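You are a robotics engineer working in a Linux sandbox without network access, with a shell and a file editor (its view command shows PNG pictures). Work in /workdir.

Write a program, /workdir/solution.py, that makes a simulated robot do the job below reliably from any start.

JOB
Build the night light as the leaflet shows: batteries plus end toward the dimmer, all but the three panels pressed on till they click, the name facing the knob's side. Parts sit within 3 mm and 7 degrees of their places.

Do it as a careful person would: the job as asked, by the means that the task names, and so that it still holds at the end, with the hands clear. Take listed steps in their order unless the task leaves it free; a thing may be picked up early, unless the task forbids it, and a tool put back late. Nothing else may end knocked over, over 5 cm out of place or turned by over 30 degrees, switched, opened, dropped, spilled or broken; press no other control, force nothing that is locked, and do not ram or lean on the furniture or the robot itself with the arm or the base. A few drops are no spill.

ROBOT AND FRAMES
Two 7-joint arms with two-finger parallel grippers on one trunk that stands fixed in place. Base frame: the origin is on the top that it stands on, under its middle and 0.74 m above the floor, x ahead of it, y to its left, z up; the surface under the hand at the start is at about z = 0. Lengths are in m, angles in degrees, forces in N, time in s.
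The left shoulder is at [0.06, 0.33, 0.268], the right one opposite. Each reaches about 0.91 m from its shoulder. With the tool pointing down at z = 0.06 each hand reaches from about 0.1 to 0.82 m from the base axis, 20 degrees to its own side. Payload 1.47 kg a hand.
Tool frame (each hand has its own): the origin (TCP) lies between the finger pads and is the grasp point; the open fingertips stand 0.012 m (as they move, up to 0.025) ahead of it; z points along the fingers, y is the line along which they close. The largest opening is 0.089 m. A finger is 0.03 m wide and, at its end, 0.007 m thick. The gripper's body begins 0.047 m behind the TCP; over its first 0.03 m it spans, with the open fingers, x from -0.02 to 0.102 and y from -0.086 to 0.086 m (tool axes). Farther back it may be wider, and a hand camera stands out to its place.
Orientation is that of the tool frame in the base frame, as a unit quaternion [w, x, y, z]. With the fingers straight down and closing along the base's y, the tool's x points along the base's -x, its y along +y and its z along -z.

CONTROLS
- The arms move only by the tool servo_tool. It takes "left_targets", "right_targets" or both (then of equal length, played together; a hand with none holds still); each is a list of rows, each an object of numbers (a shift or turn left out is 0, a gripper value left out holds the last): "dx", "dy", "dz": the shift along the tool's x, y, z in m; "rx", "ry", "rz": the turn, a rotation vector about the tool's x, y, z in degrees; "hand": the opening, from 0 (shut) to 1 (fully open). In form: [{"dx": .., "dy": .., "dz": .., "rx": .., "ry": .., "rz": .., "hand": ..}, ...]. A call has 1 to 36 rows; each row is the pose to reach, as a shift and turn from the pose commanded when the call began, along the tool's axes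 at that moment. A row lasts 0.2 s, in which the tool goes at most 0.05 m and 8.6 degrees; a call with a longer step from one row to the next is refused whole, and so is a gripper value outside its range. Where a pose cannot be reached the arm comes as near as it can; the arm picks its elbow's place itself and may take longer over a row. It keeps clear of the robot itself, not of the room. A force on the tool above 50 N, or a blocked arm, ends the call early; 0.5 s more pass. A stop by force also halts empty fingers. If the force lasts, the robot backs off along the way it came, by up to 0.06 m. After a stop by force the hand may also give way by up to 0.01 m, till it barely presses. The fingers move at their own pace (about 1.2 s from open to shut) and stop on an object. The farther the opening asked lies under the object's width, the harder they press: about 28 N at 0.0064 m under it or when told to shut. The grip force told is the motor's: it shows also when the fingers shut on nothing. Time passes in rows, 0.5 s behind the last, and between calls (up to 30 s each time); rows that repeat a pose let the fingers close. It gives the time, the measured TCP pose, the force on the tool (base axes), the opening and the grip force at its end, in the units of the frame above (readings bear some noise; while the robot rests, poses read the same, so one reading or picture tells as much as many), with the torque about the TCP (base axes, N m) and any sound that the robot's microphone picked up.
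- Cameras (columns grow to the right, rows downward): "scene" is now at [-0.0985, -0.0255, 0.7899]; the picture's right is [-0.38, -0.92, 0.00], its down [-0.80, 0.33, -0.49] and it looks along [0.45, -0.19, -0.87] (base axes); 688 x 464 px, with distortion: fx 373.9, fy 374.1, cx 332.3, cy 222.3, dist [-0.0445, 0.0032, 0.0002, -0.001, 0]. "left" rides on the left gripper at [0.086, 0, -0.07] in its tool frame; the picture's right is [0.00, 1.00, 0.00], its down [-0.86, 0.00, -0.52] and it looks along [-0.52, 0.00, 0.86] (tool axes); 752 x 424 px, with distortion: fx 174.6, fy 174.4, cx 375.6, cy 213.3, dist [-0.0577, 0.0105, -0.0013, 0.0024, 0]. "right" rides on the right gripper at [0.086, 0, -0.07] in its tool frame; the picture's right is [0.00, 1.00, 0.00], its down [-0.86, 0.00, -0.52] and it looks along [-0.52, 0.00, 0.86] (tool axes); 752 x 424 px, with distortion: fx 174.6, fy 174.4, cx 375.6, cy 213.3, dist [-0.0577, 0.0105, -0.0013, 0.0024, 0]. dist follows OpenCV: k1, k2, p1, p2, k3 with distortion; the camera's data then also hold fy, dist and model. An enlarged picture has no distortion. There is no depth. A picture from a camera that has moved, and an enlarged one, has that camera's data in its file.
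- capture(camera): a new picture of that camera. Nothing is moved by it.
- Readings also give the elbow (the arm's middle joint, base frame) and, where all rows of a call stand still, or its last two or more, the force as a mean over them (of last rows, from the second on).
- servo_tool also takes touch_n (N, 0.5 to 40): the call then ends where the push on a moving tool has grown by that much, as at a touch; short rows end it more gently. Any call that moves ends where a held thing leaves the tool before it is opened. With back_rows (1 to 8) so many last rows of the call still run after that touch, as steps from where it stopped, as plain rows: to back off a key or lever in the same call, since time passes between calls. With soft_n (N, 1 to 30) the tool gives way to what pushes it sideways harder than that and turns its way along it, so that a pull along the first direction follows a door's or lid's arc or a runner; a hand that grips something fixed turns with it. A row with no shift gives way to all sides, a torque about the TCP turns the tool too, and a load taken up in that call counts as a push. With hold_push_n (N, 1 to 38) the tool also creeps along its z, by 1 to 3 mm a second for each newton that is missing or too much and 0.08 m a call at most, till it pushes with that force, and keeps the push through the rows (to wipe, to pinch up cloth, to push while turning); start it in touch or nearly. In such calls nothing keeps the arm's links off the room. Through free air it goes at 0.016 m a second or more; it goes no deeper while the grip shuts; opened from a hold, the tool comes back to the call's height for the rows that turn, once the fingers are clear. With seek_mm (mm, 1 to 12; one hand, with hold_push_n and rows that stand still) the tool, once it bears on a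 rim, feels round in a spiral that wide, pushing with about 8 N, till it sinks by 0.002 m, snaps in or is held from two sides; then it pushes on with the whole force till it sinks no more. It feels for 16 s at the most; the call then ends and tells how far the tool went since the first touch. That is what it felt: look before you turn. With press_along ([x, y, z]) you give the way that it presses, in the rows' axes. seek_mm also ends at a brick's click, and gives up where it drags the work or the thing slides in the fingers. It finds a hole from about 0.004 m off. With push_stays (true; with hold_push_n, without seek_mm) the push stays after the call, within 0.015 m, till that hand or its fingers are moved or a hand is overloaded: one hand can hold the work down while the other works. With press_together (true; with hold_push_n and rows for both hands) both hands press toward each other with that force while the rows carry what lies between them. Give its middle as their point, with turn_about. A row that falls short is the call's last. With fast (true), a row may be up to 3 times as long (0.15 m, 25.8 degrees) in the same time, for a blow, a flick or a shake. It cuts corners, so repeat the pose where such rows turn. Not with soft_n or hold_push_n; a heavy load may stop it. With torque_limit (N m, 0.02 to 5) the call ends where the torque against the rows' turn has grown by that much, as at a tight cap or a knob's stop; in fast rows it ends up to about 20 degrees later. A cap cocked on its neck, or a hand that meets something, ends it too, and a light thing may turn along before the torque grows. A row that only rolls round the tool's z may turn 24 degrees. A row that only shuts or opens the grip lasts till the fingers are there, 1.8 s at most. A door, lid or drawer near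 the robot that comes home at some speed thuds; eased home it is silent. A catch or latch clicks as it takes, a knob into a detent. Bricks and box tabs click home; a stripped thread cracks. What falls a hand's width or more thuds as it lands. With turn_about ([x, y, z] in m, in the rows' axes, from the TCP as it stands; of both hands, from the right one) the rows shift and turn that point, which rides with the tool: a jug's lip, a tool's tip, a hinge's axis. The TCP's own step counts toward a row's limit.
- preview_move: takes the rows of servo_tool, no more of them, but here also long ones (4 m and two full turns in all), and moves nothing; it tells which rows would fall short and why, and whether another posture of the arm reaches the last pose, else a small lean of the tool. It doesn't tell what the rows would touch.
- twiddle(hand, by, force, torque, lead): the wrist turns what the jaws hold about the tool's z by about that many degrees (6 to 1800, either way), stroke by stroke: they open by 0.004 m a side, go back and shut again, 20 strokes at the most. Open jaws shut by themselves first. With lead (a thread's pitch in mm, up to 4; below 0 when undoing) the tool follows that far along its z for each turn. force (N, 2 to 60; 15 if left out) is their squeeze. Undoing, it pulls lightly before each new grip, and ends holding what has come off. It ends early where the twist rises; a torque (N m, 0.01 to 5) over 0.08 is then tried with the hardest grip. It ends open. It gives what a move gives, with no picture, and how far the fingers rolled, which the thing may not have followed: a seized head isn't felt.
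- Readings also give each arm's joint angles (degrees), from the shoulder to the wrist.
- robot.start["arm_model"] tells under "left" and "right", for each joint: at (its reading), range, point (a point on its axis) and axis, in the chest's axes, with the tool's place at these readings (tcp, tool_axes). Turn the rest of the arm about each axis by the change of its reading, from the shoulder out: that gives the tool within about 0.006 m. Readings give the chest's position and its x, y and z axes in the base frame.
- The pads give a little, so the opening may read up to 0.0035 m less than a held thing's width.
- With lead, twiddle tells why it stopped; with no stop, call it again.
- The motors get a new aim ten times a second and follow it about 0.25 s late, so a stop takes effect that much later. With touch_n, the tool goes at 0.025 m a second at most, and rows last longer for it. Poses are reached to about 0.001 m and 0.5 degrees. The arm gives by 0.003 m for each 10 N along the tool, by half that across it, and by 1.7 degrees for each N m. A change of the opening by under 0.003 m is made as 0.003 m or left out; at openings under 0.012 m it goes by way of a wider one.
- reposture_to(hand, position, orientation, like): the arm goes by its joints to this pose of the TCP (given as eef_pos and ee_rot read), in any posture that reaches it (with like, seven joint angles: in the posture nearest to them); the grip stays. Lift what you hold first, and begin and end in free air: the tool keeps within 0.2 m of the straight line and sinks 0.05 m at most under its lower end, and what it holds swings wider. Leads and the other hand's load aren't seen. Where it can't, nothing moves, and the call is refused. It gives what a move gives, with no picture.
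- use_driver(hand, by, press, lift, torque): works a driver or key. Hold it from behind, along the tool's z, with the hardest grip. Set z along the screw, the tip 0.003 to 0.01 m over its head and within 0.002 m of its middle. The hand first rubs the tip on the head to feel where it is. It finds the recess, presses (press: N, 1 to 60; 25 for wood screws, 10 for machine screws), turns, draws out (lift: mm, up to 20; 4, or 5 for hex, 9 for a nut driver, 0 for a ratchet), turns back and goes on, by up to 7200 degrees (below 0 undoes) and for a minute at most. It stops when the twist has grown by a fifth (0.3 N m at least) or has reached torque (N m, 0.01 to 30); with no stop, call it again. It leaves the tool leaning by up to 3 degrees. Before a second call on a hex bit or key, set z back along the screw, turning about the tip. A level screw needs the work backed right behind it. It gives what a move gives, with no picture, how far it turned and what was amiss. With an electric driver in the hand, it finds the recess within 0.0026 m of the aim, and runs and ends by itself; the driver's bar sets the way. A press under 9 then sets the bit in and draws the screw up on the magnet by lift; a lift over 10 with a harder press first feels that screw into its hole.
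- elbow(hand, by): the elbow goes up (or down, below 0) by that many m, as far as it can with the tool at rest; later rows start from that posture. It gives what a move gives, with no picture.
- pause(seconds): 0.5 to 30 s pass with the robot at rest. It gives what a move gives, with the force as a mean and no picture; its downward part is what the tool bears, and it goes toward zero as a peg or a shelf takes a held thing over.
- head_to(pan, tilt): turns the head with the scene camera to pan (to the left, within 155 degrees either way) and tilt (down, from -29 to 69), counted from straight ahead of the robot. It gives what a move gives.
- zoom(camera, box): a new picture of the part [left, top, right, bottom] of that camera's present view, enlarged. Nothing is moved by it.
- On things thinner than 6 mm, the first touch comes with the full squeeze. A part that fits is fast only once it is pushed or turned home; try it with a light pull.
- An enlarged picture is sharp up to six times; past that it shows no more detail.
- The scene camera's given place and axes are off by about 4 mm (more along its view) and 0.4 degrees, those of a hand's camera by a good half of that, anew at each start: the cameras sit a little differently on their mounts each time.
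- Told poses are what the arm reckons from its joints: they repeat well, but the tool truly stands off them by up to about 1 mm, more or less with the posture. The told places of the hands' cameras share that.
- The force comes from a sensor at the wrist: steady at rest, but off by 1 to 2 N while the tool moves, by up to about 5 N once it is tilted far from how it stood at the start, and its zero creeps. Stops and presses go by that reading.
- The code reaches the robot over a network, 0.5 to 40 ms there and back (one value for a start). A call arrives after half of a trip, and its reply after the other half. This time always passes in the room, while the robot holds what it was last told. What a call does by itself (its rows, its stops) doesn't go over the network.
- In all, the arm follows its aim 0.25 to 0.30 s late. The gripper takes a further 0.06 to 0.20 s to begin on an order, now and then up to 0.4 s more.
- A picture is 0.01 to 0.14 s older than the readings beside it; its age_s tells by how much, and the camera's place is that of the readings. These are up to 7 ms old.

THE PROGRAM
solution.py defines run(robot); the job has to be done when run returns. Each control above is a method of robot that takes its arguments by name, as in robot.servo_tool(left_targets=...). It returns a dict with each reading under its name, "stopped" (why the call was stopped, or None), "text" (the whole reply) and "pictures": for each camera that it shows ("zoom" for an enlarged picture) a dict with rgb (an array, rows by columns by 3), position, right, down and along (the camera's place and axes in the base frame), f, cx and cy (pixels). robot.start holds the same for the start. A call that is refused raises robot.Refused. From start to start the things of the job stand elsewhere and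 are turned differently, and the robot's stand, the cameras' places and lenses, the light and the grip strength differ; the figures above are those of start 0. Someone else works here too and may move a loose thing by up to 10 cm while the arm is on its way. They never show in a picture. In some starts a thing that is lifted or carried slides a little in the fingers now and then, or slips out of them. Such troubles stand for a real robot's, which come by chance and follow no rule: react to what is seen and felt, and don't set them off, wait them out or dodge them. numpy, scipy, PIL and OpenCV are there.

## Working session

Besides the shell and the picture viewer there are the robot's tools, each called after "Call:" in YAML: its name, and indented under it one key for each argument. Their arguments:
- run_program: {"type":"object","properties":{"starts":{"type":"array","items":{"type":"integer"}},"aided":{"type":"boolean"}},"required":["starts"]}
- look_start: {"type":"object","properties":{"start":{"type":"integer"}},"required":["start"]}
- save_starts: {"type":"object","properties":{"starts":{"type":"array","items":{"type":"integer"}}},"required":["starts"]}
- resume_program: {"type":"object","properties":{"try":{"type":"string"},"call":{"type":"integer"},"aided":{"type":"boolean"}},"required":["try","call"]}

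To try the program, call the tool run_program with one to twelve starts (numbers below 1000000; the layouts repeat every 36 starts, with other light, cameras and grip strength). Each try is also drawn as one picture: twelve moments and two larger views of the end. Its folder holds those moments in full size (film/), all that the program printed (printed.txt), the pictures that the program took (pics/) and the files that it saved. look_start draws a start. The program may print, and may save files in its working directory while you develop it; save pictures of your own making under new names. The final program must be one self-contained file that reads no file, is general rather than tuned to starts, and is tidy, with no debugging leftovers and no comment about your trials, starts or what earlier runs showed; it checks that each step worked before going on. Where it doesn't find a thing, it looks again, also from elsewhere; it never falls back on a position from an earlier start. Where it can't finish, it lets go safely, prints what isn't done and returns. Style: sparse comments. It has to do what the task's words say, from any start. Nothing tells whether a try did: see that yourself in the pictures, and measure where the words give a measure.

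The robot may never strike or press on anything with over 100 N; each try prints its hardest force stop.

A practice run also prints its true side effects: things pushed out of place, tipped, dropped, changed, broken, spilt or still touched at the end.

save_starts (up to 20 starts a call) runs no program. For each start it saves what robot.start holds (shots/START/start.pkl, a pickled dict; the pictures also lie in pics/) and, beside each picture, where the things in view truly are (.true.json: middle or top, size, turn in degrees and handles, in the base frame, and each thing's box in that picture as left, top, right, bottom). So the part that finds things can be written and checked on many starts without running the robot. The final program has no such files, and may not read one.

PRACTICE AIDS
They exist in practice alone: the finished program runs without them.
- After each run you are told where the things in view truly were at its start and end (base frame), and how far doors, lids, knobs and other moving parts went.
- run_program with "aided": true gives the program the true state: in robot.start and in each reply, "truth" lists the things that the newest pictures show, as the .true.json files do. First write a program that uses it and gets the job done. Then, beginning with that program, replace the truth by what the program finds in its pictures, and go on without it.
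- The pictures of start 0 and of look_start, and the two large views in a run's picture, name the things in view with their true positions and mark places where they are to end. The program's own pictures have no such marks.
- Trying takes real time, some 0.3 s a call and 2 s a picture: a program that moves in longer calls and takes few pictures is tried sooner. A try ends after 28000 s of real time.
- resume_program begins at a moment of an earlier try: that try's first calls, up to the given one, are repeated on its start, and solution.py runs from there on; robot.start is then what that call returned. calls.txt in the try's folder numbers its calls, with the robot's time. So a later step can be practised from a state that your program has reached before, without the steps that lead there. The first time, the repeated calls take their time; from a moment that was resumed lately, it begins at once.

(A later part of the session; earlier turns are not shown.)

```bash
cd /workdir; ls; wc -l src/*.py; cat src/a_geom.py src/b_solids.py src/c_arms.py
```

```text
dev
exp
pics
runs
shots
solution.py
src
start0
    84 src/a_geom.py
   285 src/b_solids.py
   121 src/c_arms.py
   176 src/d_parts.py
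   271 src/e_room.py
   108 src/f_body.py
   158 src/g_search.py
    75 src/h_eyes.py
   145 src/i_plans.py
   313 src/j_finder.py
   390 src/k_job.py
  2126 total
"""Builds the night light: batteries, light strip, cover, knob and three panels."""
import contextlib
import copy
import functools
import itertools
from collections import namedtuple

import cv2
import numpy as np
from scipy.sparse.csgraph import shortest_path
from scipy.spatial.distance import cdist
from scipy.spatial.transform import Rotation

MM = 0.001
UP = np.array([0.0, 0.0, 1.0])


# ---------------------------------------------------------------- frames

def unit(v):
    return v / np.maximum(np.linalg.norm(v, axis=-1, keepdims=True), 1e-12)


def dots(a, b):
    return np.sum(a * b, -1)


def ramp(x, zero, one):
    return np.clip((x - zero) / (one - zero), 0, 1)


def frame(xyz=(0, 0, 0), rotation=None):
    T = np.eye(4)
    T[:3, 3] = xyz
    if rotation is not None:
        T[:3, :3] = rotation
    return T


def turn(axis, degrees):
    vector = np.eye(3)["xyz".index(axis)] * degrees
    return Rotation.from_rotvec(vector, degrees=True).as_matrix()


def flat(x, y, z=0.0, yaw=0.0):
    return frame((x, y, z), turn("z", yaw))


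def inv(T):
    return frame(-T[:3, :3].T @ T[:3, 3], T[:3, :3].T)


def apply(T, points):
    return np.asarray(points, float) @ T[:3, :3].T + T[:3, 3]


def twist(v):
    return frame(v[:3], Rotation.from_rotvec(v[3:]).as_matrix())


def untwist(T):
    return np.r_[T[:3, 3], Rotation.from_matrix(T[:3, :3]).as_rotvec()]


def yaw_of(T):
    return float(np.degrees(np.arctan2(T[1, 0], T[0, 0])))


def wrap(degrees):
    return (degrees + 180.0) % 360.0 - 180.0


def raised(T, height):
    return frame((0, 0, height)) @ T


def gap_between(A, B):
    d = untwist(inv(A) @ B)
    return float(np.linalg.norm(d[:3])), float(np.degrees(np.linalg.norm(d[3:])))


def lean_of(T):
    """Degrees between the z axis and the vertical, up or down."""
    return float(np.degrees(np.arccos(min(abs(T[2, 2]), 1.0))))


# ---------------------------------------------------------------- shapes

COLOURS = {
    "table": (185, 185, 185), "black": (55, 55, 55), "brass": (190, 145, 45),
    "steel": (170, 170, 170), "metal": (190, 190, 190), "print": (205, 205, 205), "wood": (178, 142, 96),
    "hole": (60, 48, 34), "white": (220, 220, 220), "led": (220, 180, 65),
    "cell": (45, 80, 168), "pink": (190, 110, 135), "yellow": (178, 157, 50),
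    "sky": (100, 152, 200), "skip": (0, 0, 0),
}
# Hue in degrees, how far it may stray, and the least saturation.
HUES = {"wood": (30, 11, 0.3), "led": (45, 11, 0.33), "yellow": (52, 8, 0.45), "pink": (342, 18, 0.25),
        "sky": (204, 9, 0.3), "cell": (221, 10, 0.5)}
KINDS = list(COLOURS)
KIND = {name: i for i, name in enumerate(KINDS)}
DARK_KINDS = ("black", "hole")


def contrast_table():
    """The RGB weights that best tell each kind from each other kind; zero where none do."""
    table = np.zeros((len(KINDS), len(KINDS), 3))
    for a, b in itertools.permutations(KINDS, 2):
        step = np.subtract(COLOURS[a], COLOURS[b], dtype=float)
        dark = (a in DARK_KINDS) + (b in DARK_KINDS)
        if dark == 0:
            step -= 0.9 * step.mean()
        if dark < 2 and "skip" not in (a, b) and np.linalg.norm(step) > 30:
            table[KIND[a], KIND[b]] = unit(step)
    table[KIND["metal"], KIND["table"]] = unit(np.ones(3))
    return table


CONTRAST = contrast_table()


class Solid:
    """A convex prism, given in mm by its anticlockwise outline and its two heights."""

    def __init__(self, kind, outline, z0, z1, place=np.eye(4), pitch=2.5, edges=True):
        self.kind = KIND[kind]
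        outline = np.asarray(outline, float) * MM
        count = len(outline)
        low = apply(place, np.c_[outline, np.full(count, z0 * MM)])
        high = apply(place, np.c_[outline, np.full(count, z1 * MM)])
        up = place[:3, 2]
        sides = unit(np.cross(np.roll(low, -1, 0) - low, up))
        self.corners = np.vstack([low, high])
        self.normals = np.vstack([sides, -up, up])
        self.offsets = np.r_[np.sum(sides * low, 1), -up @ low[0], up @ high[0]]
        samples = [np.zeros((0, 12))]
        for i in range(count if edges else 0):
            j = (i + 1) % count
            for a, b, n1, n2 in ((low[i], low[j], sides[i], -up), (high[i], high[j], sides[i], up),
                                 (low[i], high[i], sides[i], sides[i - 1])):
                length = np.linalg.norm(b - a)
                if length > 0.6 * MM:
                    n = max(1, int(length / (pitch * MM) + 0.37))
                    points = a + np.outer((np.arange(n) + 0.5) / n, b - a)
                    samples.append(np.c_[points, np.tile(np.r_[unit(b - a), n1, n2], (n, 1))])
        self.samples = np.vstack(samples)

    def depth(self, eye, rays):
        slope = rays @ self.normals.T
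        t = (self.offsets - self.normals @ eye) / np.where(np.abs(slope) < 1e-12, 1e-12, slope)
        enter = np.where(slope < 0, t, -np.inf).max(1)
        leave = np.where(slope < 0, np.inf, t).min(1)
        return np.where((enter < leave) & (enter > 0), enter, np.inf)

    def moved(self, pose, edges=True):
        solid, spin = copy.copy(self), pose[:3, :3].T
        solid.corners, solid.normals = apply(pose, self.corners), self.normals @ spin
        solid.offsets = self.offsets + solid.normals @ pose[:3, 3]
        samples = self.samples[:None if edges else 0]
        solid.samples = (samples.reshape(-1, 4, 3) @ spin).reshape(-1, 12) + np.r_[pose[:3, 3], np.zeros(9)]
        return solid


def rectangle(x0, x1, y0, y1):
    return [(x0, y0), (x1, y0), (x1, y1), (x0, y1)]


def circle(x, y, radius, count=24, start=0.0, sweep=360.0):
    angles = np.radians(start + np.linspace(0, sweep, count, endpoint=sweep < 360))
    return np.c_[x + radius * np.cos(angles), y + radius * np.sin(angles)]


def block(kind, x, y, length, width, z0, z1, **options):
    outline = rectangle(x - length / 2, x + length / 2, y - width / 2, y + width / 2)
    return Solid(kind, outline, z0, z1, **options)


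def post(kind, x, y, radius, z0, z1, count=24, **options):
    return Solid(kind, circle(x, y, radius, count), z0, z1, **options)


def first_hit(eye, rays, groups):
    """Kind and depth of what each ray meets first; groups hold (solids, pose)."""
    depth = np.full(len(rays), np.inf)
    kind = np.full(len(rays), KIND["table"])
    for solids, pose in groups:
        local_eye, local_rays = apply(inv(pose), eye), rays @ pose[:3, :3]
        for solid in solids:
            d = solid.depth(local_eye, local_rays)
            nearer = d < depth
            depth[nearer], kind[nearer] = d[nearer], solid.kind
    return kind, depth


# ---------------------------------------------------------------- fitting shapes to pictures

class View:
    """An undistorted picture with its camera's pose (x right, y down, z ahead)."""

    def __init__(self, rgb, pose, focal, centre):
        self.rgb, self.pose, self.focal, self.centre = rgb, pose, focal, np.asarray(centre, float)
        self.smooth = cv2.GaussianBlur(rgb, (0, 0), 0.7)
        self.clear, self.rough = np.ones(rgb.shape[:2], np.float32), False

    @property
    def eye(self):
        return self.pose[:3, 3]

    def pixels(self, points):
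        local = (np.asarray(points) - self.eye) @ self.pose[:3, :3]
        return self.centre + self.focal * local[..., :2] / np.maximum(local[..., 2:], 1e-4)

    def rays(self, pixels):
        xy = (np.asarray(pixels, float) - self.centre) / self.focal
        return unit(np.concatenate([xy, np.ones_like(xy[..., :1])], -1) @ self.pose[:3, :3].T)

    def sample(self, pixels, image):
        u, v = np.atleast_2d(*np.moveaxis(np.clip(pixels, -9, 9999).astype(np.float32), -1, 0))
        return cv2.remap(image, u, v, cv2.INTER_LINEAR).reshape(pixels.shape[:-1] + image.shape[2:])

    def shows(self, pixels):
        return self.sample(pixels, self.clear) > 0.99

    def hide_balls(self, balls):
        height, width = self.clear.shape
        rays = self.rays(np.moveaxis(np.mgrid[2:width:4, 2:height:4], 0, -1))
        to = balls[:, :3] - self.eye
        tangent = np.sqrt(np.maximum(dots(to, to) - balls[:, 3] ** 2, 1e-6))
        free = np.all(rays @ to.T < tangent, -1).T.astype(np.float32)
        self.clear *= cv2.resize(free, (width, height), interpolation=cv2.INTER_NEAREST)

    def hide_solids(self, solids, pose):
        for solid in solids:
            pixels = np.clip(self.pixels(apply(pose, solid.corners)), -2e4, 2e4)
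            cv2.fillConvexPoly(self.clear, cv2.convexHull(pixels.round().astype(np.int32)), 0)

    def colours_at(self, points):
        pixels = self.pixels(points)
        return self.sample(pixels, self.smooth)[self.shows(pixels)]

    def likeness(self):
        """How much each pixel looks like each coloured kind, taking the brighter dull pixels for grey."""
        usable = self.smooth[::4, ::4][self.clear[::4, ::4] > 0]
        dull = usable[(usable.min(1) > 0.73 * usable.max(1)) & (usable.min(1) > 80)]
        grey = np.median(dull[dull.sum(1) >= np.median(dull.sum(1))], 0) if len(dull) > 200 else 170.0
        hue, colour, light = cv2.split(cv2.cvtColor(np.float32(self.smooth / grey), cv2.COLOR_RGB2HSV))
        maps = {"black": ramp(light, 0.6, 0.4) * ramp(colour, 0.55, 0.35), "jet": ramp(light, 0.38, 0.28) * ramp(colour, 0.55, 0.35)}
        for kind, (middle, half, least) in HUES.items():
            maps[kind] = ramp(np.abs(wrap(hue - middle)), half + 5, half) * ramp(colour, least - 0.1, least)
            maps[kind] *= ramp(light, 0.12, 0.22)
        maps["metal"] = self.pale_bars(np.float32((colour < 0.22) & (light > 0.5)))
        return maps

    def pale_bars(self, pale):
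        """Where pale pixels are not the table: they have sharp edges, or are narrow."""
        light = np.log(self.smooth.sum(2) + 60)
        fine = np.abs(cv2.GaussianBlur(light, (0, 0), 0.8) - cv2.GaussianBlur(light, (0, 0), 2))
        edges = ramp(fine - 2.5 * np.median(fine), 0.002, 0.01) * cv2.erode(pale, np.ones((9, 9)))
        wide = cv2.morphologyEx(pale, cv2.MORPH_OPEN, cv2.getStructuringElement(cv2.MORPH_ELLIPSE, (41, 41)))
        return pale * np.maximum(ramp(cv2.GaussianBlur(edges, (0, 0), 5), 0.05, 0.3), 1 - wide)


def outline_in(view, solids, pose, others=()):
    """The points of the solids' outlines that this view should show as edges."""
    samples = np.vstack([s.samples for s in solids])
    owner = np.repeat(np.arange(len(solids)), [len(s.samples) for s in solids])
    sight = samples[:, :3] - apply(inv(pose), view.eye)
    keep = np.sum(sight * samples[:, 6:9], 1) * np.sum(sight * samples[:, 9:], 1) < 0
    keep &= view.shows(view.pixels(apply(pose, samples[:, :3])))
    index = np.flatnonzero(keep)
    if not len(index):
        return None
    samples, sight = samples[index], sight[index]
    out = unit(np.cross(samples[:, 3:6], sight))
    out *= np.sign(np.sum(out * (samples[:, 6:9] + samples[:, 9:]), 1))[:, None]
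    points, out = apply(pose, samples[:, :3]), out @ pose[:3, :3].T
    offsets = np.array([-0.25, 0.25, -0.6, 1.2])[:, None, None] * MM
    rays = unit(points + offsets * out - view.eye).reshape(-1, 3)
    kind, depth = (a.reshape(4, -1) for a in first_hit(view.eye, rays, [(solids, pose), *others]))
    own = np.array([s.kind for s in solids])[owner[index]]
    distance = np.linalg.norm(sight, axis=1)
    weights = CONTRAST[own, kind[1]]
    keep = (kind[0] == own) & (kind[2] == own) & (kind[1] == kind[3]) & weights.any(1)
    keep &= depth[1] > distance - 1.5 * MM
    # Bare metal may look lighter or darker than the table.
    either = (own == KIND["metal"]) & (kind[1] == KIND["table"])
    return dict(point=samples[keep, :3], tangent=samples[keep, 3:6], out=out[keep],
                weights=weights[keep], either=either[keep]) if keep.any() else None


def find_edges(view, outline, pose, reach):
    """Adds to an outline the planes through the eye in which its edges were found."""
    points = apply(pose, outline["point"])
    tangent = outline["tangent"] @ pose[:3, :3].T
    at = view.pixels(points)
    along = unit(view.pixels(points + MM * tangent) - at)
    across = along[:, ::-1] * (1, -1)
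    scale = np.sum((view.pixels(points + MM * outline["out"]) - at) * across, 1) / MM
    across, scale = across * np.sign(scale)[:, None], np.abs(scale)
    span = np.maximum(reach * scale, 2.0)
    stride = max(0.5, np.median(span) / 24)
    half = max(2, int(round(min(0.5 * MM * np.median(scale), 2.0) / stride)))
    count = int(min(span.max(), 2 * np.median(span)) / stride) + half + 1
    steps = np.arange(-count, count + 1) * stride
    line = at[:, None] + steps[:, None] * across[:, None]
    side = np.clip(0.5 * MM * scale, 0.5, 2.5)[:, None, None] * along[:, None]
    profile = sum(view.sample(line + k * side, view.smooth) for k in (-1, 0, 1)) / 3
    signal = np.einsum("nkc,nc->nk", profile, outline["weights"])
    kernel = np.r_[np.ones(half), 0, -np.ones(half)][None] / half
    response = cv2.filter2D(signal, -1, kernel, borderType=cv2.BORDER_REPLICATE)
    response = np.where(outline["either"][:, None], np.abs(response), response)
    peak = (response >= np.roll(response, 1, 1)) & (response > np.roll(response, -1, 1))
    peak &= (np.abs(steps) <= span[:, None]) & (cv2.erode(np.uint8(view.shows(line)), np.ones((1, 2 * half + 1))) > 0)
    peak[:, :half] = peak[:, -half:] = False
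    merit = np.minimum(response, 40) + 0.15 * response
    merit = np.where(peak, merit * (1 - 0.5 * (steps / span[:, None]) ** 2), -1)
    rows, best = np.arange(len(at)), np.clip(merit.argmax(1), 1, len(steps) - 2)
    before, top, after = (response[rows, best + k] for k in (-1, 0, 1))
    shift = 0.5 * (before - after) / np.minimum(before - 2 * top + after, -1e-6)
    found = at + (steps[best] + np.clip(shift, -1, 1) * stride)[:, None] * across
    plane = unit(np.cross(view.rays(found), view.rays(found + along))) @ view.pose[:3, :3]
    seen = (merit[rows, best] > 0) & (top > 5)
    return dict(outline, plane=plane, seen=seen, grain=np.maximum(0.12 * MM, 0.35 / scale))


def edge_errors(edges, pose_in_camera):
    """Misses of the edges in m, and how they change with the thing's pose."""
    local = edges["plane"] @ pose_in_camera[:3, :3]
    return dots(edges["plane"], apply(pose_in_camera, edges["point"])), np.c_[local, np.cross(edges["point"], local)]


def robust_weights(edges, error, width):
    width = np.maximum(width, 4 * edges["grain"])
    return edges["seen"] * np.clip(1 - (error / width) ** 2, 0, 1) ** 2 / (3 * edges["grain"]) ** 2


def spread(mm, degrees):
    return np.r_[np.multiply(mm, MM), np.radians(degrees)]


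class Fit(namedtuple("Fit", "pose count total")):
    """A pose, with how many of the edge points that should show were found in their places."""

    @property
    def score(self):
        return self.count / max(self.total, 1)


def fit_pose(views, solids, guess, freedom, reaches=(5, 3, 1.5, 0.8), others=()):
    """Moves the solids from guess, as far as freedom lets them, onto the views' edges."""
    pose, stiffness = guess, np.diag(1 / freedom ** 2)
    for reach in np.multiply(reaches, MM):
        found = []
        for view in views:
            outline = outline_in(view, solids, pose, others)
            if outline:
                found.append((view, find_edges(view, outline, pose, reach)))
        if not found:
            return Fit(pose, 0, 0)
        for width in reach * np.array([1.5, 1.0, 0.7, 0.5, 0.5]):
            H, g = stiffness.copy(), stiffness @ untwist(inv(guess) @ pose)
            for view, edges in found:
                error, J = edge_errors(edges, inv(view.pose) @ pose)
                weighted = J.T * robust_weights(edges, error, width)
                H, g = H + weighted @ J, g + weighted @ error
            pose = pose @ twist(-np.linalg.solve(H, g))
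    good = np.concatenate([edges["seen"] & (np.abs(edge_errors(edges, inv(view.pose) @ pose)[0])
                                            < np.maximum(0.45 * MM, 2.5 * edges["grain"])) for view, edges in found])
    return Fit(pose, int(good.sum()), len(good))


# ---------------------------------------------------------------- the arms' kinematics and bulk

HANDS = ("left", "right")
DOWN = np.diag([-1.0, 1.0, -1.0])
JOINT_REACH = np.array([0.5, 0.5, 0.35, 0.4, 0.25, 0.25, 0.1])


def pointing_down(xyz, yaw):
    """The tool pose whose camera looks toward yaw."""
    return frame(xyz, turn("z", yaw) @ DOWN)


def tip_lead(opening):
    """How far the fingertips stand ahead of the TCP."""
    return np.sqrt(0.055 ** 2 - (opening / 2 - 0.009) ** 2) - 0.0299


def chain(first, last=None, count=1):
    return np.linspace(first, first if last is None else last, count) * MM


def hand_balls(opening):
    """Balls (x, y, z, radius) in the tool frame that cover the hand behind its fingers."""
    half, back = opening / 2 / MM, (tip_lead(opening) - tip_lead(0.018)) / MM
    balls = [chain((86, 0, -72, 22)), chain((68, 0, -92, 12), (42, 0, -125, 12), 3),
             chain((-45, 0, -105, 27)), chain((0, 0, -105, 40), (0, 0, -145, 46), 2)]
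    for side in (-1, 1):
        balls += [chain((0, side * 27, -72, 28), (0, side * 24, -110, 34), 2),
                  chain((0, side * (half + 10), back - 26, 16), (0, side * (half + 27), back - 50, 16), 2),
                  chain((0, side * (half / 2 + 42), back / 2 - 80, 16))]
    return np.vstack(balls)


def finger_balls(opening):
    half, tip = opening / 2 / MM, tip_lead(opening) / MM
    pads = [(x, 3.5, z, 4 + z / 10) for x in (-10, 0, 10) for z in (4, 14, 26)] + [(0, 8, 17, 7), (0, 8, 28, 7)]
    return np.array([(x, side * (half + y), tip - z, radius) for x, y, z, radius in pads for side in (-1, 1)]) * MM


# By link, in mm from the shoulder of the upright left arm; the right arm is its mirror image.
ARM_BALLS = [
    (0, chain((0, 0, -245, 68), (0, 0, -140, 52), 3)),
    (1, chain((0, 15, -75, 54), (0, 40, 0, 54), 2)),
    (2, chain((0, -25, 0, 50))), (2, chain((0, -80, 0, 50), (0, -65, 110, 50), 3)),
    (2, chain((0, 0, 115, 50), (0, 0, 190, 50), 2)),
    (3, chain((10, -25, 245, 56))), (3, chain((52, -30, 293, 48), (52, 20, 293, 48), 2)),
    (4, chain((52, 72, 293, 48), (-20, 55, 380, 46), 3)),
    (4, chain((-20, 0, 380, 48), (-25, 0, 480, 46), 3)),
    (5, chain((-25, 50, 525, 36))), (5, chain((-25, 75, 580, 34), (-25, 65, 636, 42), 2)),
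    (6, chain((-25, -5, 636, 50))), (6, chain((-101, 0, 620, 46), (-101, 0, 700, 44), 2)),
]
MAST_BALLS = np.vstack([chain((-15, 0, 25, 52)), chain((50, 0, 100, 30), (-70, 0, 100, 36), 4),
                        chain((-25, 0, 140, 26), (-140, 0, 720, 26), 16), chain((-130, 0, 790, 80))])


def spun(axis, angles):
    """Rotation matrices about one axis, or one axis each, by angles in radians."""
    return Rotation.from_rotvec(axis * angles[:, None]).as_matrix()


class Arm:
    def __init__(self, model, chest):
        self.range = np.radians(model["range"])
        self.points, self.axes = np.add(model["point"], chest), unit(np.array(model["axis"]))
        upright = self.links(-np.radians([model["at"]]))[0]
        self.points = np.array([apply(T, p) for T, p in zip(upright, self.points)])
        self.axes = np.array([T[:3, :3] @ a for T, a in zip(upright, self.axes)])
        tool_axes = Rotation.from_matrix(np.transpose(model["tool_axes"])).as_matrix()
        self.tool = upright[7] @ frame(np.add(model["tcp"], chest), tool_axes)
        self.shoulder = self.points[1]
        self.ball_link = np.concatenate([[link] * len(balls) for link, balls in ARM_BALLS])
        balls = np.vstack([balls for _, balls in ARM_BALLS])
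        self.sense = np.sign(self.axes[0, 2])
        self.ball_centre, self.ball_radius = self.shoulder + balls[:, :3] * (1, -self.sense, 1), balls[:, 3]

    def links(self, q):
        """For postures q (n by 7, radians): how the eight links have moved from standing upright."""
        T = np.tile(np.eye(4), (len(q), 8, 1, 1))
        for i, (point, axis) in enumerate(zip(self.points, self.axes)):
            T[:, i + 1, :3, :3] = spun(axis, q[:, i])
            T[:, i + 1, :3, 3] = point - T[:, i + 1, :3, :3] @ point
            T[:, i + 1] = T[:, i] @ T[:, i + 1]
        return T

    def tool_at(self, q):
        return self.links(np.atleast_2d(q))[:, 7] @ self.tool

    def balls(self, q):
        T = self.links(np.atleast_2d(q))[:, self.ball_link]
        return np.einsum("nkij,kj->nki", T[..., :3, :3], self.ball_centre) + T[..., :3, 3]

    def postures(self, tool, rolls=np.radians(np.arange(-172, 173, 2.0))):
        """Every posture within the joints' ranges that has the tool there and its last joint at one of rolls."""
        shoulder, elbow, wrist, flange = self.points[[1, 3, 4, 6]]
        moved = tool @ inv(self.tool)
        link6 = moved[:3, :3] @ spun(self.axes[6], -rolls)
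        reach = apply(moved, flange) + link6 @ (wrist - flange) - shoulder
        upper, fore = elbow - shoulder, wrist - elbow
        lengths = np.linalg.norm(upper), np.linalg.norm(fore)
        cosine = (dots(reach, reach) - lengths[0] ** 2 - lengths[1] ** 2) / (2 * np.prod(lengths))
        bend = np.arccos(np.clip(cosine, -1, 1)) + np.arctan2(upper[0], upper[2]) - np.arctan2(fore[0], fore[2])
        link4 = spun(self.axes[3], bend)
        bent, line = unit(upper + link4 @ fore), unit(reach)
        swung = spun(unit(np.cross(bent, line)), np.arccos(np.clip(dots(bent, line), -1, 1)))
        a, b = swung @ link4 @ self.axes[4], link6 @ self.axes[5]
        fixed = dots(a, line) * dots(b, line)
        by_cos, by_sin = dots(a, b) - fixed, dots(np.cross(line, a), b)
        ratio = -fixed / np.maximum(np.hypot(by_cos, by_sin), 1e-9)
        real, sense, found = (np.abs(cosine) < 0.995) & (np.abs(ratio) <= 1), self.sense, []
        for side, lean in itertools.product((-1, 1), repeat=2):
            U = spun(line, np.arctan2(by_sin, by_cos) + side * np.arccos(np.clip(ratio, -1, 1))) @ swung
            W = np.swapaxes(U @ link4, 1, 2) @ link6
            found.append(np.c_[sense * np.arctan2(lean * U[:, 1, 2], lean * U[:, 0, 2]),
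                               lean * np.arccos(np.clip(U[:, 2, 2], -1, 1)),
                               sense * np.arctan2(lean * U[:, 2, 1], -lean * U[:, 2, 0]), bend,
                               sense * np.arctan2(-W[:, 0, 1], W[:, 1, 1]),
                               np.arctan2(-W[:, 2, 0], W[:, 2, 2]), rolls][real])
        q = np.vstack(found)
        return q[np.all((q > self.range[:, 0] + 0.03) & (q < self.range[:, 1] - 0.03), 1)]
```

```bash
cd /workdir; cat src/d_parts.py src/e_room.py
```

```text
# ---------------------------------------------------------------- the things of the job
# Each has its origin under its middle. On the base x points to the dimmer and -y to the knob's side.

CELL_PLACES, CELL_ROW, SLOT_ROW, DIMMER = (-60.1, 1.95), -11, 13, (68, -11)
SLOTS = {"moon": (-64, 27.4), "name": (0, 51.4), "star": (64, 19.4)}
CELLS, PANELS = ("first battery", "second battery"), ("star", "moon", "name")
GAUGED = ("knob", *PANELS)
ORDER = (*CELLS, "strip", "cover", "knob", *PANELS)
THINGS = ("base", "stand", "board", "cover", "strip", *PANELS, *CELLS, "knob")
LYING = frame((0, 0, 7 * MM), turn("y", 90))
UPRIGHT = frame(rotation=turn("x", 90))
TABLE_SIZE = np.array([0.85, 1.4])
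SHEET = frame((0, -95 * MM, 2 * MM), turn("x", 62))


def base_solids():
    solids = [block("black", 0, 0, 196, 58, 2.1, 6.45, pitch=3), block("black", 0, 0, 186, 48, 6, 12.65, edges=False)]
    for x in (-60, 60):
        solids += [post("skip", x, SLOT_ROW, 2.3, 12, 22.5, 12, edges=False)]
    for x in CELL_PLACES:
        for kind, dx in (("steel", -27.72), ("brass", 27.72)):
            solids += [block(kind, x + dx, CELL_ROW, 1.6, 9.6, 26.1, 26.4, pitch=1.5),
                       block("skip", x + dx, CELL_ROW, 1.7, 9.7, 12, 26.1, edges=False)]
        for dx, length, width in ((-9.53, 3, 0.9), (9.53, 3.3, 0.9), (9.53, 0.9, 3.3)):
            solids += [block("print", x + dx, CELL_ROW, length, width, 12.65, 12.7, pitch=1)]
        solids += [block("black", x + dx, CELL_ROW + dy, 6, 3, 12, 25, edges=False)
                   for dx in (-17.5, 17.5) for dy in (-8.9, 8.9)]
    return solids + [post("black", *DIMMER, 7.9, 12, 24.25, edges=False), post("steel", *DIMMER, 8.08, 24.25, 24.55),
                     post("skip", *DIMMER, 4.6, 24.55, 43.5, 12, edges=False),
                     post("skip", *DIMMER, 3.1, 43.5, 52, 12, edges=False)]


def cell_solids():
    return [post("cell", 0, 0, 7, -24.4, 10.25, 32, place=LYING), post("white", 0, 0, 7, 10.25, 24.4, 32, place=LYING),
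            post("skip", 0, 0, 2.5, 24.4, 25.7, 8, place=LYING, edges=False)]


def strip_solids():
    return [block("white", 0, 0, 156, 14, 0, 13.2)] + [
        block("led", 14 * i, 0, 4.35, 4.35, 13.2, 13.6, pitch=1.5) for i in range(-5, 6)] + [
        post("hole", x, 0, 2.5, -0.02, 0, 16) for x in (-60, 60)]


def cover_solids():
    return [block("wood", 0, 0, 196, 58, 0, 36, pitch=3), post("hole", *DIMMER, 5.6, 36, 36.02)] + [
        block("hole", x, SLOT_ROW, length, 5, 36, 36.02, pitch=1.5) for x, length in SLOTS.values()]


def knob_solids():
    return [post("black", 0, 0, 10.7, 0, 8, 36, pitch=1.5), post("steel", 0, 0, 10.5, 8, 17, 36)]


def panel_solids(kind, slot, outlines):
    tab = rectangle(0.7 - slot / 2, slot / 2 - 0.7, 0, 12)
    return [Solid(kind, outline, -2, 2, UPRIGHT) for outline in [tab, *outlines]]


def star_outlines():
    inner, outer = circle(0, 56, 11.85, 5, 54), circle(0, 56, 24.7, 5, 90)
    return [[(-12.8, 12), (12.8, 12), (6.6, 39), (-6.6, 39)], rectangle(-6.6, 6.6, 39, 50), inner] + [
        [inner[i], outer[i], inner[(i + 1) % 5]] for i in range(5)]


SOLIDS = {
    "base": base_solids(), **dict.fromkeys(CELLS, cell_solids()), "strip": strip_solids(),
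    "cover": cover_solids(), "knob": knob_solids(),
    "star": panel_solids("pink", SLOTS["star"][1], star_outlines()),
    "name": panel_solids("sky", SLOTS["name"][1], [[(-35.7, 12), (35.7, 12), *circle(0, 74.2, 35.7, 19, 0, 180)]]),
    "moon": panel_solids("yellow", SLOTS["moon"][1], [[(-17, 12), (17, 12), (8.5, 38), (-8.5, 38)], circle(0, 59.1, 22.85, 32)]),
    "stand": [block("wood", 0, 0, 260, 50, 0, 16.5, pitch=4)],
    "board": [block("wood", 0, 0, 90, 100, 0, 6, pitch=4)],
    "leaflet": [block("skip", 0, 148.5, 420, 297, -2, 0, place=SHEET, edges=False)], "table": [],
}


# The bare shapes by which the two long parts are seen when they are not the right way up.
PLAIN = {"cover": SOLIDS["cover"][:1], "strip": [block("metal", 0, 0, 156, 14, 0, 13.2)]}


def finger_solids(opening):
    """The pad, core and outer step of both fingers in the tool frame; the links behind them are skipped."""
    half, tip = opening / 2 / MM, tip_lead(opening) / MM
    pieces = (("black", -14.5, 13.26, 0, 2.3, -35.6, -0.9), ("black", -13.5, 15.7, 2.2, 7.02, -37, -1.9),
              ("black", -8, 7.63, 6, 13.98, -37, -10.9), ("skip", -19, 19, 4, 45, -70, -35),
              ("skip", -19, 19, -4, 5, -70, -34))
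    return [Solid(kind, rectangle(x0, x1, *sorted((side * (half + y0), side * (half + y1)))), tip + z0, tip + z1,
                  pitch=1.5, edges=kind != "skip") for side in (-1, 1) for kind, x0, x1, y0, y1, z0, z1 in pieces]


def hand_solids(opening):
    """Generous shapes of what a hand's camera sees of the hand."""
    half, tip = opening / 2 / MM, tip_lead(opening) / MM
    pieces = ((-16, 16.5, -0.3, 8, tip - 39, tip), (-9, 9, 0, 15, tip - 39, tip - 9.5),
              (-20, 20, 2, 23, tip - 50, tip - 29), (-20, 20, -half / 2 + 2, 52, -70, tip - 47))
    return [block("skip", 0, 0, 46, 130, -80, -43, edges=False)] + [
        Solid("skip", rectangle(x0, x1, *sorted((side * (half + y0), side * (half + y1)))), z0, z1, edges=False)
        for side in (-1, 1) for x0, x1, y0, y1, z0, z1 in pieces]


def box(length, width, z0, z1, x=0, y=0, place=np.eye(4)):
    """A box given in mm, as the pose of its middle and its half sizes."""
    return place @ frame(np.array([x, y, (z0 + z1) / 2]) * MM), np.array([length, width, z1 - z0]) / 2 * MM


# The table's boxes are the two walls of its corner and the room kept for what stands in its far corners.
BULK = {
    "base": [box(196, 58, 0, 13), box(166, 21, 0, 25, -7, CELL_ROW), box(9, 9, 0, 52, *DIMMER)],
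    **dict.fromkeys(CELLS, [box(51, 14, 0, 14)]), "strip": [box(156, 14, 0, 13.2)], "cover": [box(196, 58, 0, 36)], "knob": [box(21, 21, 0, 17)],
    "star": [box(48, 4, 0, 81)], "name": [box(72, 4, 0, 110)], "moon": [box(46, 4, 0, 82)],
    "stand": [box(260, 50, 0, 17)], "board": [box(90, 100, 0, 6)],
    "leaflet": [box(420, 297, -40, 0, y=148.5, place=SHEET), box(420, 60, 0, 265, y=70)],
    "table": [box(1000, 4000, -740, 2500, x=925), box(4000, 1000, -740, 2500, y=1270),
              box(230, 260, 0, 130, 310, 570), box(230, 260, 0, 170, 310, -570)],
}


def seat(x, y, z):
    return frame(np.array([x, y, z]) * MM)


SEATS = {
    "base": seat(0, 0, 0),
    **{name: seat(x, CELL_ROW, 17) for name, x in zip(CELLS, CELL_PLACES)},
    "strip": seat(0, SLOT_ROW, 17.2), "cover": seat(0, 0, 8), "knob": seat(*DIMMER, 45),
    **{name: seat(SLOTS[name][0], SLOT_ROW, 32) for name in PANELS},
}


def tipped(degrees, height):
    return frame((0, 0, height * MM), turn("x", degrees))


def resting(name, *turns):
    """Poses in which a part that is turned like that lies on the table, with its middle over the origin."""
    middle, half = BULK[name][0]
    return [frame(np.abs(spin[2]) @ half * UP, spin) @ inv(middle) for spin in itertools.starmap(turn, turns)]


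# How each thing stands when it is laid out or has landed well, and roughly how else the small ones may fall.
STANDING = {**dict.fromkeys(SOLIDS, [tipped(0, 0)]), **dict.fromkeys(CELLS, [tipped(0, 6), tipped(0, 0)]),
            **dict.fromkeys(PANELS, [tipped(0, 5)]), "knob": [tipped(0, 0), tipped(0, 16.5), tipped(0, 44)]}
FALLEN = {**dict.fromkeys(CELLS, [tipped(0, 12), tipped(0, 22)]), "knob": [tipped(90, 11), tipped(90, 55), tipped(180, 17)]}
# How a part can be set on the table, in stages that lead to its seat: a long part is turned over by way of its end.
RESTS = {
    **{name: [resting(name, ("x", 0))] for name in CELLS},
    **{name: [resting(name, ("x", 90), ("x", -90))] for name in PANELS},
    **{name: [resting(name, ("x", 0)), resting(name, ("y", 90), ("y", -90)), resting(name, ("x", 90), ("x", -90), ("x", 180))]
       for name in PLAIN},
    "knob": [resting("knob", ("x", degrees)) for degrees in (0, 90, 180)],
}


def middle_of(name, pose):
    return (pose @ BULK[name][0][0])[:3, 3]


def corners_of(name, pose, margin=0.0):
    signs = np.array(list(itertools.product((-1, 1), repeat=3)))
    return np.vstack([apply(pose @ place, signs * (half + margin)) for place, half in BULK[name]])


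def lowest(solids, pose):
    return min(apply(pose, solid.corners)[:, 2].min() for solid in solids)


def stands(name, pose):
    return pose[2, 2] > 0.9999 and any(abs(pose[2, 3] - rest[2, 3]) < 0.5 * MM for rest in STANDING[name])


def holder_of(name, pose):
    """The board or stand that the part is in, if any."""
    if not stands(name, pose) or pose[2, 3] < MM:
        return None
    return "board" if name in CELLS else "stand" if name in PANELS else None


# ---------------------------------------------------------------- planning free ways

LEAST_ROOM, ENOUGH_ROOM, TRAVEL_HEIGHT = 0.004, 0.02, 0.13
# The robot itself refuses to come closer than this to its other arm and to the same arm.
ARMS_APART, LINKS_APART = 0.018, 0.01
Column = namedtuple("Column", "merit hand posture balls")


def other(hand):
    return HANDS[1 - HANDS.index(hand)]


def balls_round(name):
    """Balls that cover a part, in its own frame."""
    pose, half = BULK[name][0]
    cell = max(2 * half.min(), 0.012)
    counts = np.ceil(2 * half / cell - 0.1).astype(int)
    grid = itertools.product(*[((np.arange(n) + 0.5) / n * 2 - 1) * h for n, h in zip(counts, half)])
    centres = apply(pose, list(grid))
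    return np.c_[centres, np.full(len(centres), 0.85 * np.linalg.norm(half / counts))]


def ball_gaps(centres, radii, other_centres, other_radii):
    """For each posture, the least gap between two sets of balls."""
    squares = dots(centres, centres)[..., None] + dots(other_centres, other_centres)[..., None, :]
    squares = squares - 2 * centres @ np.swapaxes(other_centres, -1, -2)
    return (np.sqrt(np.maximum(squares, 0)) - radii[:, None] - other_radii).min((1, 2))


def box_gaps(centres, radii, boxes):
    gaps = np.full(len(centres), 1.0)
    for pose, half in boxes:
        out = np.abs(apply(inv(pose), centres)) - half
        distance = np.linalg.norm(np.maximum(out, 0), axis=-1) + np.minimum(out.max(-1), 0)
        gaps = np.minimum(gaps, (distance - radii).min(1))
    return gaps


def folded(heading, lean):
    return np.radians((heading, lean, 0, 45 - lean / 2, 0, 135 - lean / 2, 0))


def awkwardness(q):
    degrees = np.degrees(np.abs(q))
    return (degrees[:, 2] + 2 * degrees[:, 4] + 12 * np.maximum(degrees[:, 6] - 156, 0)
            + 12 * np.maximum(degrees[:, 3] - 170, 0) + 100 * (q[:, 5] < 0.1)) / 100


class Room:
    """What stands where, as far as it is known, and how clear of it an arm can move."""

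    def __init__(self, arms):
        self.arms = arms
        self.poses, self.posture, self.opening = {}, {}, {}
        self.built, self.done = ["base"], []
        self.load = dict.fromkeys(HANDS)
        self.barred = {hand: [] for hand in HANDS}
        self.random = np.random.default_rng(0)

    @property
    def anchor(self):
        """The part by which the night light is seen."""
        return "cover" if "cover" in self.built else "base"

    def seat(self, name):
        return self.poses["base"] @ SEATS[name]

    def lies_over(self, pose, name):
        return name in self.poses and np.all(np.abs(apply(inv(self.poses[name]), pose[:3, 3])[:2]) < BULK[name][0][1][:2])

    def riders(self, name):
        """What moves along with a thing: the rest of the night light, or a holder and all in it."""
        if name == self.anchor:
            return [rider for rider in self.built if rider != name]
        holder = name in self.poses and holder_of(name, self.poses[name])
        return [rider for rider, pose in self.poses.items() if holder and rider != name and holder in (rider, holder_of(rider, pose))]

    def note(self, name, pose):
        if name == self.anchor:
            self.poses.update({rider: pose @ inv(SEATS[name]) @ SEATS[rider] for rider in self.riders(name)})
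        elif self.riders(name) and holder_of(name, pose) and gap_between(pose, self.poses[name])[1] < 30:
            move = pose @ inv(self.poses[name])
            self.poses.update({rider: move @ self.poses[rider] for rider in self.riders(name)})
        self.poses[name] = pose

    @contextlib.contextmanager
    def without(self, name):
        known = self.poses
        self.poses = {rest: pose for rest, pose in known.items() if rest != name}
        try:
            yield
        finally:
            self.poses = known

    def boxes(self, ignore=()):
        return [(pose @ place, half) for name, pose in self.poses.items() for place, half in BULK[name][2 * (name in ignore):]]

    def travel_height(self, point):
        """How high a hand and its load have to be to get away from over point."""
        tops = [corners_of(name, pose)[:, 2].max() + 0.02 for name, pose in self.poses.items()
                if name in ORDER and np.linalg.norm((middle_of(name, pose) - point)[:2]) < 0.12]
        return max([TRAVEL_HEIGHT, *tops])

    def climb(self, name, pose):
        """How far a part has to be raised from there to travel."""
        with self.without(name):
            return max(self.travel_height(middle_of(name, pose)) - corners_of(name, pose)[:, 2].min(), 0.04)

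    def hand_bulk(self, opening, load):
        balls = [hand_balls(opening), finger_balls(opening)]
        if load:
            part = balls_round(load[0])
            balls.append(np.c_[apply(load[1], part[:, :3]), part[:, 3]])
        return np.vstack(balls)

    def bulk(self, hand, q, opening, load):
        """The centres for each posture, the radii and the link of all balls of an arm; 8 is the fingers and load."""
        arm, balls = self.arms[hand], self.hand_bulk(opening, load)
        tool = arm.tool_at(q)
        carried = balls[:, :3] @ np.swapaxes(tool[:, :3, :3], 1, 2) + tool[:, None, :3, 3]
        link = np.where(np.arange(len(balls)) < len(hand_balls(opening)), 7, 8)
        return (np.concatenate([arm.balls(q), carried], 1), np.r_[arm.ball_radius, balls[:, 3]],
                np.r_[arm.ball_link, link])

    def swept(self, hand, q, opening, load):
        centres, radii, _ = self.bulk(hand, q, opening, load)
        return np.c_[np.vstack(centres), np.tile(radii, len(centres))]

    def standing(self, hand, load=True):
        return self.swept(hand, self.posture[hand], self.opening[hand], load and self.load[hand])

    def clearance(self, hand, q, opening, load=None, touching=None, alone=False, floor=0.0):
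        """The least gap for each posture. With touching, the fingers may meet the table and those things."""
        centres, radii, link = self.bulk(hand, q, opening, load)
        robot = np.vstack([MAST_BALLS, self.standing(other(hand))[:3 if alone else None] + (0, 0, 0, ARMS_APART)])
        body, tips = (link > 1) & (link < 8), link == 8
        gaps = [ball_gaps(centres[:, link > 0], radii[link > 0], robot[:, :3], robot[:, 3]),
                box_gaps(centres[:, body], radii[body], self.boxes()),
                box_gaps(centres[:, tips], radii[tips], self.boxes(touching or ())) + (0.0055 if touching else 0),
                (centres[..., 2] - radii)[:, body if touching else link > 1].min(1) - floor]
        for far, near in ((link >= 5, link <= 2), (link >= 7, link <= 4), (link == 4, link <= 1)):
            gaps.append(ball_gaps(centres[:, far], radii[far], centres[:, near], radii[near]) - LINKS_APART)
        return np.min(gaps, 0)

    def apart(self, hand, a, b):
        """The farthest that any part of the arm lies from its like in another posture."""
        centres = self.bulk(hand, np.array([a, b]), self.opening[hand], None)[0]
        return np.linalg.norm(centres[0] - centres[1], axis=1).max()

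    def is_barred(self, hand, q):
        return any(np.abs(q - barred).max() < 0.2 for barred in self.barred[hand])

    def easy_postures(self, hand, tool):
        q = self.arms[hand].postures(tool)
        cost = awkwardness(q)
        order = np.argsort(cost)
        order = order[cost[order] < 2.2]
        return q[np.r_[order[:2], order[2::3]][:9]]

    def posture_near(self, hand, tool, q):
        found = self.arms[hand].postures(tool, q[6] + np.radians(np.r_[-12:-2, -2:2:0.2, 2:13]))
        steps = found - q
        # With the upper arm upright, its first and third joints may make up for each other.
        steps[:, 2] += steps[:, 0]
        steps[:, 0] *= min(0.25 + 2 * abs(q[1]), 1)
        costs = np.abs(steps) @ (0.5, 1, 0.3, 1, 1, 1, 2)
        return found[costs.argmin()] if len(found) and np.abs(steps[costs.argmin()]).max() < 1.0 else None

    def rest_postures(self, hand):
        """Postures with the hand high over its own shoulder."""
        inward = -90 * np.sign(self.arms[hand].shoulder[1]) * self.arms[hand].sense
        return np.array([folded(inward + swing, lean) for swing in (0, 35, -35, 70, -70)
                         for lean in (-20, -44, -8, 10) if swing <= 0 or lean <= -20])

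    def rest_for(self, hand, balls):
        """The rest posture that leaves those balls the most room, and that room."""
        q = self.rest_postures(hand)
        centres, radii, _ = self.bulk(hand, q, self.opening[hand], self.load[hand])
        gaps = np.minimum(ball_gaps(centres, radii, balls[:, :3], balls[:, 3] + ARMS_APART),
                          self.clearance(hand, q, self.opening[hand], self.load[hand], alone=True))
        gaps -= [0.02 * self.is_barred(hand, posture) for posture in q]
        best = np.argmax(np.minimum(gaps, 0.04) - 0.002 * np.abs(q - self.posture[hand]) @ JOINT_REACH)
        return q[best], gaps[best]

    def column(self, hand, tool, height, opening, load=None, touching=None):
        """The best way to come straight down to tool from that much higher, or None."""
        q = self.easy_postures(hand, tool)
        if not len(q):
            return None
        gaps = self.clearance(hand, q, opening, None, touching, alone=True)
        merits = np.minimum(gaps, ENOUGH_ROOM) - 0.004 * awkwardness(q) - 0.0005 * np.abs(q - self.posture[hand]) @ JOINT_REACH
        for i in np.argsort(-merits)[:3]:
            line = [q[i]]
            for share in (0.5, 1.0) if height else ():
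                line.append(None if line[-1] is None else self.posture_near(hand, raised(tool, share * height), line[-1]))
            if gaps[i] < LEAST_ROOM or line[-1] is None or self.is_barred(hand, line[-1]):
                continue
            line = np.array(line)
            balls = self.swept(hand, line, opening, load)
            gap = min(self.rest_for(other(hand), balls)[1], *self.clearance(hand, line[-1], opening, load, alone=True),
                      *self.clearance(hand, line, opening, None, touching, alone=True))
            if gap >= LEAST_ROOM:
                return Column(merits[i] - max(min(gaps[i], ENOUGH_ROOM) - gap, 0), hand, line[-1], balls)
        return None

    def straight(self, hand, *tools):
        """The least gap on straight lines from where the tool is through tools."""
        line, here = [self.posture[hand]], self.arms[hand].tool_at(self.posture[hand])[0]
        for start, end in zip((here, *tools), tools):
            for share in (1 / 3, 2 / 3, 1):
                line.append(self.posture_near(hand, start @ twist(share * untwist(inv(start) @ end)), line[-1]))
                if line[-1] is None:
                    return -1.0
        return self.clearance(hand, np.array(line[1:]), self.opening[hand], self.load[hand]).min()

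    def gaps_aloft(self, hand, q):
        return self.clearance(hand, q, self.opening[hand], self.load[hand], floor=TRAVEL_HEIGHT - 0.045)

    def way(self, hand, goal):
        """Postures to pass on the way to goal, or None."""
        start, gaps = self.posture[hand], functools.partial(self.gaps_aloft, hand)
        ends = gaps(np.array([start, goal]))
        for margin in (0.03, 0.015, 0.005) if ends[1] > 0 else ():
            def free(a, b):
                q = np.linspace(a, b, int(np.abs(b - a) @ JOINT_REACH / 0.025) + 2)
                slack = [gap - 0.002 + 0.12 * np.abs(q - end) @ JOINT_REACH for end, gap in zip((start, goal), ends)]
                return np.all(gaps(q) >= np.minimum(margin, np.minimum(*slack)))

            if free(start, goal):
                return [goal]
            for extra in (0, 50):
                found = self.search(self.waypoints(hand, start, goal, extra, margin), free)
                if found:
                    return found
        return None

    def waypoints(self, hand, start, goal, extra, margin):
        """Start and goal, raised and folded postures over them, and so many random ones."""
        nodes = [start, goal]
        for q in (start, goal):
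            tool = self.arms[hand].tool_at(q)[0]
            lifted = [self.posture_near(hand, raised(tool, height), q) for height in (0.05, 0.12, 0.22)]
            heading = np.clip(np.degrees(q[0] + q[2]), -165, 165)
            nodes += [posture for posture in lifted if posture is not None] + [folded(heading, -20), folded(heading, 0)]
        q = self.random.uniform(np.minimum(start, goal) - 0.5, np.maximum(start, goal) + 0.5, (160, 7))
        q[:, 1], q[:, 3] = self.random.uniform((-0.9, 0.8), (0.8, 2.8), (160, 2)).T
        q[:, 2], q[:, 4], q[:, 5], q[:, 6] = 0, 0, np.pi - q[:, 1] - q[:, 3], np.clip(q[:, 6], -2.8, 2.8)
        q = np.vstack([self.rest_postures(hand)[:1], q[(q[:, 5] > 0.1) & (q[:, 5] < 2.8) & (np.abs(q[:, 0]) < 2.9)]])
        return np.vstack([nodes, q[self.gaps_aloft(hand, q) > margin + 0.005][:extra + 1]])

    @staticmethod
    def search(nodes, free):
        """The shortest free way from the first node to the second; its legs are checked as they are needed."""
        lengths, checked = np.abs(nodes[:, None] - nodes) @ JOINT_REACH + 0.1, set()
        for _ in range(120):
            before = shortest_path(lengths, indices=0, return_predecessors=True)[1]
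            if before[1] < 0:
                break
            route = [1]
            while route[0]:
                route.insert(0, before[route[0]])
            for a, b in zip(route, route[1:]):
                if (a, b) not in checked and not free(nodes[a], nodes[b]):
                    lengths[a, b] = lengths[b, a] = 0
                    break
                checked.add((a, b))
            else:
                return list(nodes[route[1:]])
        return None
```

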